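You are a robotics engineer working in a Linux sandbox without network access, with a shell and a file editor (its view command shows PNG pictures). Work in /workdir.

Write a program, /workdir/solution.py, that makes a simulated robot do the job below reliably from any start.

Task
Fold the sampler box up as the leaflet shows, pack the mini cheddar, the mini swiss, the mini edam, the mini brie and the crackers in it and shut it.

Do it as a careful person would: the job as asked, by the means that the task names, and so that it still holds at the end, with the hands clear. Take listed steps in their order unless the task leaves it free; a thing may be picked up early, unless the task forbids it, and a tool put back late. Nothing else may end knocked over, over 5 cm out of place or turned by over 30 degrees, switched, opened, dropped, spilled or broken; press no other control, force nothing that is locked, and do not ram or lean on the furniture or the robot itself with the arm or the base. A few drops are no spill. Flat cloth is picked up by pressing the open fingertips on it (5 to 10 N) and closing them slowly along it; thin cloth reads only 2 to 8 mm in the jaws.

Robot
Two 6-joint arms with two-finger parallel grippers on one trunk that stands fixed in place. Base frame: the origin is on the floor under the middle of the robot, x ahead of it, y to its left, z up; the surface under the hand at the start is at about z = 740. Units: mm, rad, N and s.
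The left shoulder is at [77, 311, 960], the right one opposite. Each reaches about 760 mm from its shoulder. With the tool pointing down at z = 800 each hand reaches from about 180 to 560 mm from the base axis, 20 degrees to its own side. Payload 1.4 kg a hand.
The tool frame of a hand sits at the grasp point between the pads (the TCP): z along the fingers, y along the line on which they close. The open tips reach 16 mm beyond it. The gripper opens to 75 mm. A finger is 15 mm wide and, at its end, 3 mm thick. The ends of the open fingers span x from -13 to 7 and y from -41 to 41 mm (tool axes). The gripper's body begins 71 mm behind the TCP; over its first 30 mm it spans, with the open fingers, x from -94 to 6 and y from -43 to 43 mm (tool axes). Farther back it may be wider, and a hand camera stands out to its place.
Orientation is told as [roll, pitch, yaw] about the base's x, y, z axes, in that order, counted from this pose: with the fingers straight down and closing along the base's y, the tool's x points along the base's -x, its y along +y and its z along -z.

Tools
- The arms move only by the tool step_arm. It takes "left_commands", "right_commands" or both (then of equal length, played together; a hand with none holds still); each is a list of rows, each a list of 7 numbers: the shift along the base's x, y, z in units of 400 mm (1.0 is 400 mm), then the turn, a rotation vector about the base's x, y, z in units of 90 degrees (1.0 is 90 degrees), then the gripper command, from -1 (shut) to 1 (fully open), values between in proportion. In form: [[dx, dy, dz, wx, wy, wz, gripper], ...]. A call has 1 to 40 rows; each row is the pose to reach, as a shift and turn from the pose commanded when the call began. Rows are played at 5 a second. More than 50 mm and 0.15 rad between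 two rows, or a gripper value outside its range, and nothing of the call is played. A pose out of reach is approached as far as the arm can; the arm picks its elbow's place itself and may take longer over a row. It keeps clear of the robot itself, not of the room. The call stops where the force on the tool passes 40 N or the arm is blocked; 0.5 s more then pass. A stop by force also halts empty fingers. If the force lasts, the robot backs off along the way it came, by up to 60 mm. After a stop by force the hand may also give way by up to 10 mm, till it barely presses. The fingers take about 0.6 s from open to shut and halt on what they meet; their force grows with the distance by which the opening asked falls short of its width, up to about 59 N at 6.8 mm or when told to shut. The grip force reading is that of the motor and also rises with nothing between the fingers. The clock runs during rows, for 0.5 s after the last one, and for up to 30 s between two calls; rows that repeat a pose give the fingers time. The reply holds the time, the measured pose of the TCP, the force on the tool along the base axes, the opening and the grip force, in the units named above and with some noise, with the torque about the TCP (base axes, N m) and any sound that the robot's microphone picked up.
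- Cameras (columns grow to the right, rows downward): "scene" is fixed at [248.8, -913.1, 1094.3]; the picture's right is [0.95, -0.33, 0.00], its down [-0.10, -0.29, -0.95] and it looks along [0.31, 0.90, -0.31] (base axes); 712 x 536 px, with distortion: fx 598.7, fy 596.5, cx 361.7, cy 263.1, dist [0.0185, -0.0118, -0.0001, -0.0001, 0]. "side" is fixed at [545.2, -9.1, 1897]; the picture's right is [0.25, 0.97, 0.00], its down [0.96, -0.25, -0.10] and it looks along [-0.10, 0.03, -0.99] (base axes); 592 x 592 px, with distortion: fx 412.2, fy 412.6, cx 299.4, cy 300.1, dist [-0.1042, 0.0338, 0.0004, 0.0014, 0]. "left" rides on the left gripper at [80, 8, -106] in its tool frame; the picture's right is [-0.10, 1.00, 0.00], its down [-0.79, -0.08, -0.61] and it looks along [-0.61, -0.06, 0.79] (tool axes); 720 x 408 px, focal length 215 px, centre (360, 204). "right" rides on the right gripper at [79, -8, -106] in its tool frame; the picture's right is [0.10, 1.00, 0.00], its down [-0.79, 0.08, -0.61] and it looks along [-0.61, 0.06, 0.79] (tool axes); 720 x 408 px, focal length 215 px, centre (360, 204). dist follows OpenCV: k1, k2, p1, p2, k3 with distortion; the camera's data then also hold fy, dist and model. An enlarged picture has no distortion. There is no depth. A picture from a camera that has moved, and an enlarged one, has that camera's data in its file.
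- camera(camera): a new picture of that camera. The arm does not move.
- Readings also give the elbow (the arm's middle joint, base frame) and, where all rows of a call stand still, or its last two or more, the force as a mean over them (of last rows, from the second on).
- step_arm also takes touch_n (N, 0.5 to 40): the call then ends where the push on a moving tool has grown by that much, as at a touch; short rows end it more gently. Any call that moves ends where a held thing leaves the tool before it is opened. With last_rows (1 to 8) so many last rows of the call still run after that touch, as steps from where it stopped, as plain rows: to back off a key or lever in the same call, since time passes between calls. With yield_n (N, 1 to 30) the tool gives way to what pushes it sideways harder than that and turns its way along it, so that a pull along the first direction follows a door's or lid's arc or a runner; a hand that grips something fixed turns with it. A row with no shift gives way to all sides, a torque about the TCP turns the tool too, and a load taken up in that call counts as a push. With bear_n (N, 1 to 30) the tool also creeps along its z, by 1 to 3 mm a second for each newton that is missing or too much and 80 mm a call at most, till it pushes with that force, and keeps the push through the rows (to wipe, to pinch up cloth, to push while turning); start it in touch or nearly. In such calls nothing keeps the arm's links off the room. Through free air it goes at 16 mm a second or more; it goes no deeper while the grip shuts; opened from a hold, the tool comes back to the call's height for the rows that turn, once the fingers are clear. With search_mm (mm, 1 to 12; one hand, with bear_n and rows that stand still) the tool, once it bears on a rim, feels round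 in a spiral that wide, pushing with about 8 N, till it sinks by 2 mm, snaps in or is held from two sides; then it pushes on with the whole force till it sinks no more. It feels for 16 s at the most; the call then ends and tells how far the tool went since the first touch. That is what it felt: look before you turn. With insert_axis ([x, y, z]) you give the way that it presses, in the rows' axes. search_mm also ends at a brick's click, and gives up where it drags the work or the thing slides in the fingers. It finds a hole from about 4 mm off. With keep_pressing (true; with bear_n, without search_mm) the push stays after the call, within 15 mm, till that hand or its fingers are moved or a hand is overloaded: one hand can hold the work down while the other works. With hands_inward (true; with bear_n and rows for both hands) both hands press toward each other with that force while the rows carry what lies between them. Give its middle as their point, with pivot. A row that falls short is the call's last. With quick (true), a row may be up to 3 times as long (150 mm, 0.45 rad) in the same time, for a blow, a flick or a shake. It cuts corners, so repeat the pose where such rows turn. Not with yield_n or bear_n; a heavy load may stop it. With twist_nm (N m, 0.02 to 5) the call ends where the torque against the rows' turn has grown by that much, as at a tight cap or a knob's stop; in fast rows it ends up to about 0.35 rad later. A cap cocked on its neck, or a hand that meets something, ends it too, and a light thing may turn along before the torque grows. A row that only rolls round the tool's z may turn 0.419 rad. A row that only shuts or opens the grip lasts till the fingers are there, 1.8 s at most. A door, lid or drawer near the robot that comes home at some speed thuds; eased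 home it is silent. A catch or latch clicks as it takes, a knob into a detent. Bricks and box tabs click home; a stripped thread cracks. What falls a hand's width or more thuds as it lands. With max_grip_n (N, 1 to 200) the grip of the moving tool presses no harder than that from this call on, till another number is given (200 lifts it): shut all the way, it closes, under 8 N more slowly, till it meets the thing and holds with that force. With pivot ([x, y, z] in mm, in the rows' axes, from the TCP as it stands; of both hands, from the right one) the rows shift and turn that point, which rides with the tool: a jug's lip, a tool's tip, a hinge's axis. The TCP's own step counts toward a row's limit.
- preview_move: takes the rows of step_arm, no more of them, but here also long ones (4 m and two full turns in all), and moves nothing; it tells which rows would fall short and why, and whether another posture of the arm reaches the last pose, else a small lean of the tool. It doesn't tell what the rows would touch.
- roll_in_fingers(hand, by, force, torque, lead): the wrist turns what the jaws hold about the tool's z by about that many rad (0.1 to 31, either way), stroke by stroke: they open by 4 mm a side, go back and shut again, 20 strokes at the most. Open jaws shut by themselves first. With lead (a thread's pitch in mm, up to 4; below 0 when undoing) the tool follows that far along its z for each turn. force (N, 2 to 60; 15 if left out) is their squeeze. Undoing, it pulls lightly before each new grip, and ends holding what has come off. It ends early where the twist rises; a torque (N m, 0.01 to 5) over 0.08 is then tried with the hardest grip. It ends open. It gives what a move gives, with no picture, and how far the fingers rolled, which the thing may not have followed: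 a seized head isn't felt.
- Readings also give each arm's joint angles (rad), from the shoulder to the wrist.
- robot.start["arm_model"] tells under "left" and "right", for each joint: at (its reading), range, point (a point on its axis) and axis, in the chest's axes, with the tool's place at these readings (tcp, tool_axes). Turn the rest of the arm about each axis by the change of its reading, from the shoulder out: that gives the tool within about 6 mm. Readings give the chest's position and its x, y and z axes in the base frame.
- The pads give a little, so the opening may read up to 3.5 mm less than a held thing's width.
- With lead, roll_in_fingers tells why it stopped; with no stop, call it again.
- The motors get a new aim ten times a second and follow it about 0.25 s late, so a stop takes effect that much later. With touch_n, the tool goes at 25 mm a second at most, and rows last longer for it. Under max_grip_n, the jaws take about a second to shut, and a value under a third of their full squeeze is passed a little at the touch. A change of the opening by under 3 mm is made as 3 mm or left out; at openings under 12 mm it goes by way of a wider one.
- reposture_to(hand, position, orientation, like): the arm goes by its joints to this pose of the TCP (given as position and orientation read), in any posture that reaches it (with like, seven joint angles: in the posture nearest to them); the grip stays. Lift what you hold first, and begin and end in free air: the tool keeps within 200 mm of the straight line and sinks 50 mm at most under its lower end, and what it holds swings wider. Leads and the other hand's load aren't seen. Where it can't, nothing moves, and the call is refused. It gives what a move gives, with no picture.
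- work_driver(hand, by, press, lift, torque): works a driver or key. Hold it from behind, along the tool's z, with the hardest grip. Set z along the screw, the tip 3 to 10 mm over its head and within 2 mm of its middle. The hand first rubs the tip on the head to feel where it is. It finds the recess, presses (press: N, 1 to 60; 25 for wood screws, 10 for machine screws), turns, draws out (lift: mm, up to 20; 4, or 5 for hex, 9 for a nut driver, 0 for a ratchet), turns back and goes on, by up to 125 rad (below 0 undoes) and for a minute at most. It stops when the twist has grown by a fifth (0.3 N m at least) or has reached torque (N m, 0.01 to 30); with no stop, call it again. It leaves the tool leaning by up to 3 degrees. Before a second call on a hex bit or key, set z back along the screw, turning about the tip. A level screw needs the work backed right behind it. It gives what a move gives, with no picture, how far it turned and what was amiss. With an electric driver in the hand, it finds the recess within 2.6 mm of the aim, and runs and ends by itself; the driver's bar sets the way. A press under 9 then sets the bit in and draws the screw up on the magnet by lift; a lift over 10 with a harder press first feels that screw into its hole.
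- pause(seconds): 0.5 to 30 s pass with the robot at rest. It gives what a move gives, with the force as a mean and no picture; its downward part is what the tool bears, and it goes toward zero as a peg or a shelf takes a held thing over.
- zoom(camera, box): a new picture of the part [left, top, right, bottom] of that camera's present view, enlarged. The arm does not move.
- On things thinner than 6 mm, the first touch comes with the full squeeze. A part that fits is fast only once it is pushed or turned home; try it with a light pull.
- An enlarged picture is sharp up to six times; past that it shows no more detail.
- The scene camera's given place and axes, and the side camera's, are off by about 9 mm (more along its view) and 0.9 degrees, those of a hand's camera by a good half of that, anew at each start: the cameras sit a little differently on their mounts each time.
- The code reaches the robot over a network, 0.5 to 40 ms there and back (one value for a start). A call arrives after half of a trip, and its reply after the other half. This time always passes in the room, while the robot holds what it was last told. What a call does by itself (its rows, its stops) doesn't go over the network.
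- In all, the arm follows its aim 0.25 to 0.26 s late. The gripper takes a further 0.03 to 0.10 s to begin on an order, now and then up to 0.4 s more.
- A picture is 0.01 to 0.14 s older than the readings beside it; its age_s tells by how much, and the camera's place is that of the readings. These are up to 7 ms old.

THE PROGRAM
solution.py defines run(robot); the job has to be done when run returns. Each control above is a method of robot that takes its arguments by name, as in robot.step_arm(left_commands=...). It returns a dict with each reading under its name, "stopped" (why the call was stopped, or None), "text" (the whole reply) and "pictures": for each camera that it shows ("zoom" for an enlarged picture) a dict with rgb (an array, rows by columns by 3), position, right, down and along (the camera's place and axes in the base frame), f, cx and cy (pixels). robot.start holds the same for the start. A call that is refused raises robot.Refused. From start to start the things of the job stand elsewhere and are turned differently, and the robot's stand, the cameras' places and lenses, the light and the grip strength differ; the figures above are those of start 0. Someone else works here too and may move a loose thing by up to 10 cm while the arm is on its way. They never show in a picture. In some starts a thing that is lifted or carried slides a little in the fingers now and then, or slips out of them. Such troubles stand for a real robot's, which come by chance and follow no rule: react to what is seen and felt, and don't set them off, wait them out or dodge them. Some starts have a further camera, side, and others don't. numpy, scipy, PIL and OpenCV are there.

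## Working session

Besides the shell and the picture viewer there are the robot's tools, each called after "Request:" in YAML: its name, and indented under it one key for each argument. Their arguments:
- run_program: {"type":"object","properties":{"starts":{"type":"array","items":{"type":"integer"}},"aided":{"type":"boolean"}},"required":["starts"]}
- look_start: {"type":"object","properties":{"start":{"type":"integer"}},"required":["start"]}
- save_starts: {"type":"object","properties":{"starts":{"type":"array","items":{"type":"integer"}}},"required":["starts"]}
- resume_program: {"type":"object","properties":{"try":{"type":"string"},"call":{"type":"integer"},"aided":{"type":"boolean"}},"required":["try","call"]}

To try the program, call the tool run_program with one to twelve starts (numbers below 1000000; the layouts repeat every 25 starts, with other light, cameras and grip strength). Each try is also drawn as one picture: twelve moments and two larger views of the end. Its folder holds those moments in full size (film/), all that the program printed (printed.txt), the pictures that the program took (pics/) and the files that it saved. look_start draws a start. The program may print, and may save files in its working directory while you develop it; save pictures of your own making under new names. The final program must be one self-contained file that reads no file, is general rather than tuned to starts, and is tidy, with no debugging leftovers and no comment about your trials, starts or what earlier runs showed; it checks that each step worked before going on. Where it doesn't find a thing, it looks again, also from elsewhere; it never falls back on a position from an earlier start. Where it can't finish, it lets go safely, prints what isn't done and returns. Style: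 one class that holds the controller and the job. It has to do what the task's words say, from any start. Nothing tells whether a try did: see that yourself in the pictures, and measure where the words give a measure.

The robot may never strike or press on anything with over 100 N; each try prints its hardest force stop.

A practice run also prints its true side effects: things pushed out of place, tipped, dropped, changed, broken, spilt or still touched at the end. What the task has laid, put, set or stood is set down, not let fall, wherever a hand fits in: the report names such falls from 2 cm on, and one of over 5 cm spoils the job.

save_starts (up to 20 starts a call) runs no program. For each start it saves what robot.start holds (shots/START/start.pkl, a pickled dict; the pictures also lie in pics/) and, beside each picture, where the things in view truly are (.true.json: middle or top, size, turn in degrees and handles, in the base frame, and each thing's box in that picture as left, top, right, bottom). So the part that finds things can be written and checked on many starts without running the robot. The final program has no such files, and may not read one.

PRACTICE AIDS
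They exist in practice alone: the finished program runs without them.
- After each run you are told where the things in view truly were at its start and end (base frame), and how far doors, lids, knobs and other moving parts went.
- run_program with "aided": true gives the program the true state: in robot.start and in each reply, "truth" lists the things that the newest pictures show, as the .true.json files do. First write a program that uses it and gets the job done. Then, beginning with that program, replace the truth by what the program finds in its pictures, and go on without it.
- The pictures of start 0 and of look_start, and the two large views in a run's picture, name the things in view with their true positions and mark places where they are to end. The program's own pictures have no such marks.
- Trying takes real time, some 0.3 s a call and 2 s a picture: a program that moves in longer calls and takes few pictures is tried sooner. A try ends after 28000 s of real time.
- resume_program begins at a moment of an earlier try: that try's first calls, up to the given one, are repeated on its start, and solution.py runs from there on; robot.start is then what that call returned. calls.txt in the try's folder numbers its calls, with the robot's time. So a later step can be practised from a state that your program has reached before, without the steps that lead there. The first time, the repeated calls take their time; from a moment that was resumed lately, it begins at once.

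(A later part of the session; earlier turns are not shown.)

```bash
cd /workdir/dev; cut -c1-190 ../runs/098_start6/log.txt
```

```text
   ->
@2040 t=1602 shut the lid 3.3 r1.6 alo=62,fli=-1,ske=0,lea=55,pit=20 | l3.7 til=38,spi=315,ske=0 | l1.1 alo=-50,fli=1,sla=36,pit=0 | r4.6 til=38,spi=180,ske=0
     2093 want back=91 lid=58 | flap=58 lid=60 box [ 0.1 -0.1  1. ] miss [-0.9 -0.6  0.5] F [1.6 1.3 1. ] gap 74.9/0
     2096 want back=90 lid=60 | flap=58 lid=60 box [ 0.1 -0.1  1. ] miss [-1.3  1.8 -1.1] F [-0.4  0.1 -1.2] gap 0.0/11
     2153 want back=90 lid=66 flap=106 | flap=103 back=87 lid=68 box [ 0.1 -0.1  1. ] miss [1.3 0.1 2.8] F [ 0.9 -2.5  2.2] gap 55.4/1
     2160 want back=90 lid=81 flap=101 | back=89 flap=73 lid=75 box [-0.9 -0.1  1. ] miss [-5.3 -6.5 15.2] F [ 2.7 -0.8  1. ] gap 74.9/0
     2167 want back=90 lid=91 flap=90 | back=90 flap=28 lid=87 box [-0.9 -0.1  1. ] miss [-1.5  6.3  9. ] F [-2.3  2.5  9.3] gap 74.9/0
     2186 want back=90 lid=66 flap=106 | flap=107 back=85 lid=70 box [-0.9 -1.1  1. ] miss [0.3 0.3 2.8] F [-0.7 -4.2  1.5] gap 55.4/1
     2193 want back=90 lid=81 flap=101 | back=88 flap=75 lid=77 box [-0.9 -1.1  1. ] miss [-3.9 -6.2 15.4] F [ 2.7 -0.8  0.5] gap 74.9/0
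     2200 want back=90 lid=91 flap=90 | back=90 flap=26 lid=87 box [-0.9 -1.1  1. ] miss [ 0.4  4.4 10.1] F [-2.3  1.6  9.1] gap 74.9/0
   SETBACK 2200 test shut/follow
   -> back=82 lid=58 flap=40 be+=94
     goods: cheddar off 24 WRONG cheddar [ 15.6 -20.   60.2]
@2216 t=1712 shut the lid 3.9 r4.7 til=48,spi=225,ske=0 | l2.6 til=28,spi=270,ske=0 | l2.7 alo=0,fli=1,sla=45,pit=15 | r4.1 til=28,spi=225,ske=0
   SETBACK 2240 box has moved shut/arrive/confirm/confirm
   -> (403,16,181) off [ 2.  -5.2  0.2] back=51 lid=52 be+=86 s-=89
     goods: cheddar off 9 WRONG cheddar [  7.7 -20.1 -24.6]
@2252 t=1744 shut the lid 3.9 r3.0 til=48,spi=225,ske=0 | l5.1 til=48,spi=0,ske=0 | l2.7 alo=0,fli=1,sla=45,pit=15 | r4.1 til=28,spi=225,ske=0
     2301 want back=90 lid=52 | back=89 lid=53 box [ 0.6 -1.8  0.6] miss [ 1.9  0.2 -3.7] F [-3.   3.2 -1.8] gap 0.0/11
     2304 want back=90 lid=60 | back=79 lid=53 box [ 0.5 -9.8  0.6] miss [-2.1  0.5 -2.8] F [-0.4  0.3 -1.6] gap 0.3/0
     2337 want back=90 lid=66 flap=106 | back=70 lid=47 flap=43 box [  0.4 -19.8   0.6] miss [-4.3 12.2  7.3] F [-0.8  0.2  1.2] gap 46.1/0
     2346 want back=90 lid=81 flap=101 | back=70 lid=47 box [  0.4 -19.8   0.6] miss [  2.4 -19.8   8.5] F [ 1.7 -1.6 -0.1] gap 74.6/0
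     2353 want back=90 lid=91 flap=90 | back=68 lid=51 box [  0.4 -19.8   0.6] miss [ 17.  -19.2 -15.3] F [-1.4  1.   1.2] gap 74.6/0
     2356 want back=90 lid=91 flap=90 | back=68 lid=51 flap=52 box [  0.4 -19.8   0.6] miss [-1.4 -3.  -2.2] F [ 0.4 -0.6 -1.6] gap 74.6/0
     2359 want back=90 lid=52 | lid=51 back=50 box [  0.4 -19.8   0.6] miss [-10.2  10.1   7.1] F [-0.7 -0.3 -0.5] gap 0.0/11
   -> (401,35,181) off [-2.  19.5 -0.3] flap=50
     goods: crackers off 17 edam off 22 swiss off 19 brie off 16 cheddar off 17 WRONG cheddar [  2.7 -18.7  -1.9] WRONG edam [   1.8    4.3 -175.9]
@2363 t=1816 shut the lid 3.2 r2.9 til=58,spi=135,ske=-25 | l3.8 til=28,spi=270,ske=-25 | l2.6 alo=-25,fli=1,sla=36,pit=30 | r2.9 til=38,spi=270,ske=25
     2412 want back=90 lid=51 | back=90 lid=52 box [-1.3  2.7  0.9] miss [ 1.7 -0.5 -0.9] F [ 0.1  3.4 -2.4] gap 0.0/12
     2415 want back=90 lid=60 | back=84 lid=53 box [-1.3 -7.3  0.9] miss [-4.   1.8 -4.1] F [-0.3  0.5 -0.9] gap 0.0/18
     2444 want back=90 lid=66 flap=106 | back=86 flap=54 lid=78 box [-2.3 -1.3 -1.1] miss [-2.7 -1.3  4.5] F [-0.3 -4.7  3.5] gap 56.3/2
     2453 want back=90 lid=81 flap=101 | back=87 flap=35 lid=89 box [-3.3 -0.3 -1.1] miss [-4.1  1.2  2.5] F [ 1.5 -2.3  4.2] gap 56.0/0
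     2460 want back=90 lid=91 flap=90 | back=90 flap=24 lid=88 box [-3.3 -0.3 -1.1] miss [ 1.4 12.7  8.6] F [ 3.3  0.1 15.9] gap 74.6/0
     2485 want back=90 lid=66 flap=106 | back=86 flap=22 lid=78 box [-4.3  5.7 -1.1] miss [ -7.1 -41.5  -0.5] F [ -0.5 -19.6   9.1] gap 57.9/11
     2498 want back=90 lid=81 flap=101 | back=88 flap=3 lid=91 box [-1.3  5.7 -1.1] miss [-11.8 -40.2 -12.5] F [ -1.3 -14.8   1.6] gap 55.0/7
     2505 want back=90 lid=91 flap=90 | back=90 flap=11 lid=88 box [ 4.7 -8.3 -3.1] miss [-0.4  0.1  8.6] F [ 2.8 -1.4 17.1] gap 74.6/0
     2524 want back=90 lid=66 flap=106 | back=86 lid=75 flap=13 box [  9.7 -15.3  -3.1] miss [-5.  16.3  8.7] F [ 0.1 -0.7  1.4] gap 56.3/0
     2535 want back=90 lid=81 flap=101 | back=90 lid=89 flap=10 box [  9.7 -15.3  -3.1] miss [ 3.2 -5.8 -1.7] F [ 2.6 -1.8  3.6] gap 56.3/0
     2542 want back=90 lid=91 flap=90 | lid=90 back=90 flap=-42 box [  1.6 -38.3  -1.1] miss [-0.8  5.9  8.9] F [ 5.2  5.2 18.5] gap 74.2/0
     2545 want back=90 lid=91 flap=90 | back=86 flap=-6 lid=80 box [  1.6 -39.3  -1.1] miss [-2.8  0.8  0.9] F [ 1.  -0.4 -0.5] gap 74.6/0
     2548 want back=90 lid=51 | flap=-5 lid=80 back=86 box [  1.6 -39.3  -1.1] miss [-17.6  12.8   6.3] F [-0.8 -0.2 -1.1] gap 0.0/11
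end t=1937 calls=2552 cpu=19 mb=265
```

```bash
cd /workdir; wc -l src/*.py
```

```text
   432 src/geometry.py
   459 src/job.py
   173 src/planner.py
   213 src/rig.py
   197 src/sight.py
   430 src/strokes.py
   483 src/vision.py
  2387 total
```

```bash
cd /workdir; cat src/job.py
```

```text
from sight import *

ENOUGH = 0.85
EARS_SPLAYED = -28.0


class Job(Sight):
    # ---- carrying strokes out

    def arrive(self, stroke, item=None):
        """Bring the hand over the work, and see that the work is still where it was."""
        self.working = stroke.hand
        self.travel(stroke.hand, stroke.q[0], stroke.keys[0].gap, 2)
        self.confirm(stroke.hand, stroke.keys[2].tip, item)

    def approach(self, stroke):
        """From over the work to the stroke's second key, just clear of it."""
        h, near = stroke.hand, stroke.keys[1]
        self.follow({h: [near]}, 1, 3)
        self.settle(h, near)
        if norm(self.miss(h, near)) > 14:
            raise Setback("the hand is held off its way")

    def begin(self, stroke, pin=None):
        self.arrive(pin or stroke)
        if pin:
            self.approach(pin)
            self.follow({pin.hand: pin.keys[2:3]})
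            self.follow({pin.hand: pin.keys[3:]})
            self.arrive(stroke)
        self.approach(stroke)
        return stroke.hand, stroke.keys

    def finish(self, stroke, pin=None, **angles):
        self.angles.update(angles)
        self.stand_by(stroke.hand)
        if pin:
            self.withdraw(pin.hand, 65 * UP)
            self.stand_by(pin.hand)

    def lift(self, name, stroke):
        h, keys = self.begin(stroke)
        self.follow({h: keys[2:3]})
        for attempt in range(4):
            nip = keys[16:29] if attempt else keys[3:16]
            self.follow({h: nip[:1]}, 1)
            self.follow({h: nip[1:2]}, 4, max_grip_n=15)
            self.follow({h: nip[2:-2]})
            held = self.gap(h) > FLAT_FOLDS[name.strip("+-")][0] - 10
            self.follow({h: nip[-2:]}, 1)
            if attempt and held:
                break
        self.follow({h: keys[-1:]})
        self.finish(stroke, **{name: rest_angle(LIFT_TOP)})

    def fold(self, name, top, stroke, pin):
        h, keys = self.begin(stroke, pin)
        self.follow({h: keys[2:7]})
        self.follow({h: keys[7:-7]}, every=2, patience=2, max_grip_n=15)
        self.follow({h: keys[-7:-4]}, every=2, most=10, patience=2)
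        self.settle(h, keys[-5], 2.5, 2, False, 10)
        self.trim[h] = self.trim[h] / 3
        self.follow({h: keys[-4:]}, every=2)
        self.finish(stroke, pin, **{**dict.fromkeys(subtree(name), EARS_SPLAYED), name: rest_angle(top)})

    def fold_ear(self, name, top, stroke, pin):
        h, keys = self.begin(stroke, pin)
        self.follow({h: keys[2:-4]}, every=2, patience=1, most=4)
        self.follow({h: keys[-4:-3]}, 3, max_grip_n=7)
        self.follow({h: keys[-3:]})
        self.finish(stroke, pin, **{name: rest_angle(top)})

    def raise_front(self, stroke, pin):
        h, keys = self.begin(stroke, pin)
        self.follow({h: keys[2:6]})
        self.follow({h: keys[6:]}, every=3)
        self.finish(stroke, pin, front=33, top=3, inner=27)

    def crease_top(self, stroke):
        h, keys = self.begin(stroke)
        self.follow({h: keys[2:3]}, 1, 3)
        self.settle(h, keys[2])
        self.follow({h: keys[3:4]}, 4, max_grip_n=45)
        self.follow({h: keys[4:-2]}, 0, 3, most=5)
        self.follow({h: keys[-2:-1]}, 2)
        self.follow({h: keys[-1:]})
        self.finish(stroke, front=30, top=rest_angle(CREASED), inner=12)

    def roll(self, stroke, pin):
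        h, keys = self.begin(stroke, pin)
        self.follow({h: keys[2:-5]}, every=2, most=5, patience=1, max_grip_n=55)
        self.trim[h] = np.zeros(6)
        self.follow({h: keys[-5:-4]}, 3)
        self.follow({h: keys[-5:-4]}, 3, max_grip_n=15)
        self.follow({h: keys[-4:-3]}, 2)
        self.follow({h: keys[-3:-2]}, 1)
        self.follow({h: keys[-2:]})
        self.finish(stroke, pin, front=90, top=78, inner=102)

    def seat_tabs(self, stroke):
        h, keys = self.begin(stroke)
        self.follow({h: keys[2:3]}, 1, 4)
        self.follow({h: keys[3:4]}, 5, max_grip_n=11)
        self.follow({h: keys[4:5]}, 3)
        self.follow({h: keys[5:6]}, 1)
        self.follow({h: keys[6:7]}, 2)
        self.follow({h: keys[7:]})
        self.finish(stroke)

    def press_tabs(self, stroke):
        h, keys = self.begin(stroke)
        for k in keys[2:-2]:
            self.follow({h: [k]}, 2)
            if norm(self.miss(h, k)) > 8:
                raise Setback("the fingers are off the wall's top")
            if self.clicked:
                break
        self.follow({h: keys[-2:]})
        self.finish(stroke)

    def prop(self, stroke, pin):
        h, keys = self.begin(stroke, pin)
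        self.follow({h: keys[2:3]}, 1, 4)
        self.follow({h: keys[3:4]}, 4, max_grip_n=6)
        self.follow({h: keys[4:-2]}, every=4)
        self.follow({h: keys[-2:-1]}, 2)
        self.follow({h: keys[-1:]})
        self.finish(stroke, pin, back=15, lid=-3)

    def swing(self, stroke, pin):
        h, keys = self.begin(stroke, pin)
        self.follow({h: keys[2:]}, every=4)
        self.finish(stroke, pin, back=32, lid=0)

    def brace(self, stroke, last=-2):
        self.approach(stroke)
        self.follow({stroke.hand: stroke.keys[2:last]}, 1, 3)

    def shut(self, closer, front_brace, tuck, back_brace):
        rear, h, bent = closer.hand, tuck.hand, "tilt" in closer.pick
        self.arrive(front_brace)
        self.brace(front_brace)
        self.arrive(closer)
        self.approach(closer)
        self.follow({rear: closer.keys[2:-2 if bent else None]}, 0, 4, patience=1)
        self.angles.update(back=90, lid=closer.keys[-1].angles["lid"])
        self.follow({h: front_brace.keys[-2:]})
        self.travel(h, tuck.q[0], tuck.keys[0].gap, 2)
        self.brace(tuck, 3)
        if not bent:
            self.withdraw(rear, -45 * closer.keys[-1].R[:, 2])
            self.travel(rear, back_brace.q[0], 0.0, 2)
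            self.brace(back_brace)
        *_, braced, away, over = (closer if bent else back_brace).keys
        for attempt in range(3):
            keys = [raised(k, -1.5 * attempt, 3 * attempt * self.outward("back"), k.step) for k in tuck.keys]
            for k in keys[3:9]:
                self.follow({h: [k], rear: [changed(braced, push=braced.push - k.push * [1, 1, 0, 0, 0, 0])]}, 1, 3, most=4)
            self.trim[h] = self.trim[h] / 3
            for k in keys[9:-2]:
                self.follow({h: [k], rear: [braced]}, 1)
            if self.miss(h, tuck.keys[-3])[2] < 4:
                break
        self.follow({h: tuck.keys[-2:]})
        self.follow({rear: [away, over]})
        self.angles.update(lid=90, flap=90)
        self.stand_by()

    def shift(self, goal, stroke):
        h, keys = self.begin(stroke)
        self.follow({h: keys[2:3]}, 1, 4)
        self.follow({h: keys[3:4]}, 4, max_grip_n=25)
        self.follow({h: keys[4:-2]}, 0, 3)
        self.settle(h, keys[-3], 1.5, 2)
        self.place = goal
        self.follow({h: keys[-2:-1]}, 2)
        self.follow({h: keys[-1:]})
        self.finish(stroke)

    def fetch(self, name, stroke):
        self.arrive(stroke, name)
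        self.approach(stroke)
        self.follow({stroke.hand: stroke.keys[2:]})
        self.items[name] = stroke.pick["goal"]
        self.finish(stroke)

    def carry(self, name, pick, put):
        h, down = pick.hand, pick.keys[2]
        self.arrive(pick, name)
        self.approach(pick)
        self.follow({h: [down]}, 1, 4)
        self.follow({h: [changed(down, opening=0)]}, 16, max_grip_n=5)
        if self.gap(h) < 15:
            raise Setback(f"the {name} was missed")
        self.carrying = name
        try:
            self.follow({h: [changed(pick.keys[0], opening=0)]})
            self.set_down(name, put)
        except Setback as setback:
            if self.carrying and "left the tool" not in str(setback):
                self.set_down(name, pick)
            raise
        finally:
            self.carrying = None
        self.finish(put)

    def set_down(self, name, stroke):
        h, (over, near, down) = stroke.hand, (changed(k, opening=0) for k in stroke.keys)
        self.travel(h, stroke.q[0], 0.0, 2)
        self.follow({h: [near]}, 1, 3)
        self.settle(h, near)
        self.follow({h: [down]}, 1, 4)
        self.carrying, opening = None, self.gap(h) + 8
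        self.note(name, stroke.pick["place"])
        self.follow({h: [changed(down, opening=opening)]}, 3)
        self.follow({h: [changed(k, opening=opening) for k in (near, over)]})

    def retreat(self):
        """Let go, back out along the fingers and stand by."""
        for h in (self.working, OTHER[self.working]) * 2:
            p, R = self.pose(h)
            with suppress(Setback):
                if p[2] < TABLE + 150:
                    gripping = self.reply[h + "_finger_force"] > 2 and self.gap(h) > 1
                    self.withdraw(h, -35 * R[:, 2], 35 * UP, gap=min(self.gap(h) + 20 * gripping, 75))
            with suppress(Setback):
                self.stand_by(h)
        for h in HANDS:
            if not self.is_parked(h, 0.3):
                with suppress(Setback):
                    self.escape(h)

    # ---- deciding what to do

    def attempt(self, label, plan, action, *arguments, most=10):
        """Carry a plan out, unless it has none or has failed too often."""
        if self.tries(label) >= most:
            raise Stuck(label)
        self.tried.setdefault(label, []).append(plan.strokes)
        if not plan.strokes:
            raise Setback(f"no way to {label}")
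        try:
            action(*arguments, *plan.strokes)
        except Moved:
            self.tried[label].pop()
            raise

    def tries(self, label):
        return len(self.tried.get(label, ()))

    def afresh(self, label):
        """The present knowledge, to plan other strokes with than those that were tried for a step."""
        return self.supposing(shunned=[stroke for strokes in self.tried.get(label, ()) for stroke in strokes])

    def panel_step(self, name, top, home):
        if self.angles[name] > 14:
            return step("fold the " + name, home, lambda job: job.plan_fold(name, top), partial(self.fold, name, top))

        def plan(job):
            lift, then = job.plan_lift(name), job.supposing(angles={**job.angles, name: 22}).plan_fold(name, top)
            return changed(min(lift, then, key=lambda p: p.score), strokes=lift.strokes)

        return step("lift the " + name, home, plan, partial(self.lift, name))

    def folding_steps(self):
        """The steps that the leaflet allows next; none once the box is folded up."""
        a = self.angles

        def x_for(side):
            return 432 if self.outward(side)[0] < 0 else 400

        sides = [side for side in SIDES if a[side] < 77 and all(a[ear] < 30 for ear in subtree(side)[1:])]
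        if sides:
            return [self.panel_step(side, 152, (x_for(side), 30)) for side in sides]
        ears = [ear for ear in EARS if a[ear] < (72 if "front" in ear else 80) and a["back"] < 8]
        if ears:
            return [step("fold the " + ear, (x_for(PANELS[ear].parent), 20), lambda job, ear=ear: job.plan_ear(ear, 175),
                         partial(self.fold_ear, ear, 175)) for ear in ears]
        if not self.latched:
            if sum(a[name] for name in ROLLED) < 14:
                return [step("lift the inner wall", (432, 110), lambda job: job.plan_lift("inner"), partial(self.lift, "inner"))]
            if a["front"] < 18 and a["top"] < 25:
                return [step("raise the front wall", (425, 110), lambda job: job.plan_front(job.raise_options), self.raise_front)]
            if a["top"] < 35:
                return [step("crease the wall's top", (425, 110), lambda job: job.plan_alone(job.crease_options), self.crease_top)]
            return [step("roll the front wall", (425, 110), lambda job: job.plan_front(job.roll_options), self.roll)]
        if not self.clicked and self.tries("press the tabs home") > self.tries("seat the tabs") < 3:
            return [step("seat the tabs", (425, 110), lambda job: job.plan_alone(job.seat_options), self.seat_tabs)]
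        if not self.clicked and self.tries("press the tabs home") < 4:
            return [step("press the tabs home", (425, 110), lambda job: job.plan_alone(job.press_options), self.press_tabs)]
        if a["back"] < 8:
            wings = [wing for wing in WINGS if a[wing] < 84]
            if wings:
                return [self.panel_step(wing, 172, (425, 110)) for wing in wings]
            if a["flap"] < 48:
                return [self.panel_step("flap", 106, (425, 110))]
            return [step("raise the lid", (425, 110), lambda job: job.plan_prop(), self.prop)]
        if a["back"] < 24:
            return [step("fold the back wall", (425, 110), lambda job: job.plan_swing(), self.swing)]
        return []

    def home_place(self, home, dx=0.0, dy=0.0, dyaw=0.0):
        """The box square to the robot, with its lid to the side where it is now."""
        side = np.sign(self.outward("front")[1])
        return np.array([home[0] + dx, side * (home[1] + dy), self.place[2] + wrapped(np.pi * (side > 0) + rad(dyaw) - self.place[2])])

    def room_at(self, place, points):
        """Free room between points and the box at a place."""
        return np.min([block_room(panel_block(name, frame), points) for name, frame in panel_frames(place, self.angles).items()], 0)

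    def fit_places(self, home):
        """Places near home where the box lies on the table and clear of the leaflet, the nearest first."""
        offsets = sorted(product((0, 14, -14, 28, -28, -42), (0, 40, -40), (0, 10, -10)), key=lambda d: norm(np.divide(d, (14, 35, 5))))
        for place in (self.home_place(home, *offset) for offset in offsets):
            corners = self.supposing(place=place).box_corners(12)
            if place[0] > self.table[0][0] + 85 and all(block_room(block, corners).min() > 0 for block in self.furniture):
                yield place

    def is_near(self, place):
        return (np.abs(place - self.place) < (16, 40, rad(7))).all()

    def advance(self, steps):
        """Do one of the steps, or first make room for it or bring the box to where it can be done."""
        steps = [changed(s, plan=lambda job, s=s: s.plan(job.afresh(s.label))) for s in steps]
        plan, chosen = max(((s.plan(self), s) for s in steps), key=lambda pair: pair[0].score)
        if plan.margin < ENOUGH or not self.is_near(self.home_place(chosen.home)):
            bare = self.supposing(items={})
            free, chosen = max(((s.plan(bare), s) for s in steps), key=lambda pair: pair[0].score)
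            if self.standing_walls() and self.tries("make way to " + chosen.label) < 3:
                best, goal = plan_of(), None
                for place in islice(self.fit_places(chosen.home), 20):
                    there = min(chosen.plan(bare.supposing(place=place)), bare.plan_shift(np.linspace(self.place, place, 4)),
                                key=lambda p: p.score)
                    if there.score > best.score:
                        best, goal = there, place
                    if there.margin >= ENOUGH and there.score > 1.5:
                        break
                if best.score > free.score + 0.8 or goal is not None and not self.is_near(goal):
                    return self.bring_box(goal, "make way to " + chosen.label)
            plan = chosen.plan(self)
            if plan.margin < min(ENOUGH, free.margin - 0.15):
                tips = np.array([k.tip for stroke in free.strokes for k in stroke.keys])
                return self.set_aside(min(self.items, key=lambda name: norm(tips - frame_at(self.items[name])[1]).min()))
        self.attempt(chosen.label, plan, chosen.action)

    def bring_box(self, goal, label):
        places = np.linspace(self.place, goal, 4)
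        for name in self.unpacked():
            centre = frame_at(self.items[name])[1][None] + UP * ITEM_HEIGHT / 2
            if min(self.room_at(place, centre)[0] for place in places[1:]) < 42:
                return self.set_aside(name)
        self.attempt(label, self.afresh(label).plan_shift(places), self.shift, goal)

    def unpacked(self):
        return [name for name in ITEMS if name in self.items and name not in self.packed]

    def room_for(self, name, points):
        """Free room round points of the table for an item; none near the table's edges."""
        points = points + UP * ITEM_HEIGHT / 2
        inside = (points[..., :2] > self.table[0] + 50).all(-1) & (points[..., :2] < self.table[1] - 50).all(-1)
        return inside * np.min([self.room_at(self.place, points), *(block_room(block, points) for block in self.obstacles(name))], 0)

    def spare_places(self, name):
        """Clear places within reach; crosswise to the arm is best, as an item can then be taken either way round."""
        places = {}
        for h in HANDS:
            foot = self.arms[h].points[0]
            rings = [(radius, rad(bearing) * np.sign(foot[1])) for radius in (300, 370, 440, 500, 560) for bearing in range(-38, 75, 7)]
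            points = np.array([foot * LEVEL + TABLE * UP + radius * turn(UP * heading)[:, 0] for radius, heading in rings])
            for point, (_, heading), room in zip(points, rings, self.room_for(name, points)):
                cost = 0.002 * norm(point[:2] - self.items[name][:2]) + 0.08 * max(65 - room, 0)
                for yaw in (0, 60, 90, 120, 180, -60, -90, -120) if room > 45 else ():
                    places[point[0], point[1], heading + rad(yaw)] = cost + 0.008 * abs(abs(yaw) - 90)
        return places

    def set_aside(self, name):
        """Put an item beyond the ends of the blank, or as nearly so as there is room."""
        side = np.sign(self.outward("front")[1])

        def short(place):
            return max(min(side * place[1] + 430, 400 - side * place[1]), 0)

        least = np.clip(short(self.items[name]) - 20, 0, 60)
        self.relocate(name, {place: cost + 0.05 * short(place) for place, cost in self.spare_places(name).items() if short(place) <= least})

    def relocate(self, name, places):
        plan = self.plan_move(name, places)
        if plan.margin > 0.6:
            return self.attempt("move the " + name, plan, self.carry, name, most=6)
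        self.attempt("fetch the " + name, self.plan_fetch(name), self.fetch, name, most=5)

    def plan_fetch(self, name):
        """The best slide toward an arm, along a clear way, to where the item can be grasped."""
        start, strokes = frame_at(self.items[name])[1], []
        for h in HANDS:
            foot, goals = self.arms[h].points[0], {}
            for way, bearing in product((50, 90, 130, 180, 230), range(-75, 76, 15)):
                path = start + np.linspace(0.3, 1, 6)[:, None] * way * (turn(UP * rad(bearing)) @ unit((foot - start) * LEVEL))
                if self.room_for(name, path).min() > 40:
                    goals[(*path[-1, :2], self.items[name][2])] = (0.012 * max(norm((foot - path[-1]) * LEVEL) - 500, 0)
                                                                   + 0.003 * way + 0.008 * abs(bearing))
            good = self.graspable(h, name, goals)
            strokes += self.fetch_options(h, name, {goal: cost + 2 * (goal not in good) for goal, cost in goals.items()})
        return best_alone(strokes)

    def slots(self, name):
        """Free places for an item in the box: the cheddar's is in the middle, and the wedges point to it."""
        axes, origin = frame_at(self.place)
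        near = -np.sign(axes[0, 0])
        spots = {"cheddar": [(-11 * near, 0, 0)], "crackers": [(41 * near, y, 0) for y in (48, -48)]}.get(
            name, [(41 * sx, y, 90 - 90 * sx) for sx in (1, -1) for y in (48, -48)])
        places = [(*(origin + axes @ [x, y + 1.5, 0])[:2], self.place[2] + rad(yaw + extra)) for x, y, yaw in spots for extra in ITEMS[name].turns]
        return {place: 0.0 for place in places if all(norm(other[:2] - place[:2]) > 30 for n, other in self.items.items() if n != name)}

    def pack(self, name):
        """Lay an item in the box, or first to where a hand can take it the way that a free slot needs."""
        goal = next(self.fit_places((400, 20)), self.place)
        if not self.is_near(goal) and self.tries("make way to pack") < 3:
            return self.bring_box(goal, "make way to pack")
        plan = self.plan_move(name, self.slots(name), packed=True)
        if plan.margin > 0.6:
            return self.attempt("pack the " + name, plan, self.carry, name)
        places, good = self.spare_places(name), set()
        for h in HANDS:
            grips = {tuple(o.pick["grip"]): 0 for o in self.grasp_options(h, name, self.slots(name), packed=True) if o.margin > 0.8}
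            good |= self.graspable(h, name, places, grips)
        self.relocate(name, {place: places[place] for place in good})

    def work(self):
        """Do the next thing that the job needs; False once there is none."""
        self.observe()
        if self.is_shut():
            return False
        steps = self.folding_steps()
        if steps:
            self.advance(steps)
        elif len(self.items) < len(ITEMS):
            self.attempt("find all the goods", plan_of(), None, most=2)
        elif self.unpacked():
            self.pack(self.unpacked()[0])
        else:
            self.advance([step("shut the lid", (405, 20), lambda job: job.plan_shut(), self.shut)])
        return True

    def run(self):
        try:
            self.survey()
            self.loop()
        except (Setback, Stuck) as reason:
            print("Not done:", reason)

    def loop(self):
        for _ in range(150):
            try:
                if not self.work():
                    return
            except Setback:
                self.retreat()
        raise Stuck("too many setbacks")
```

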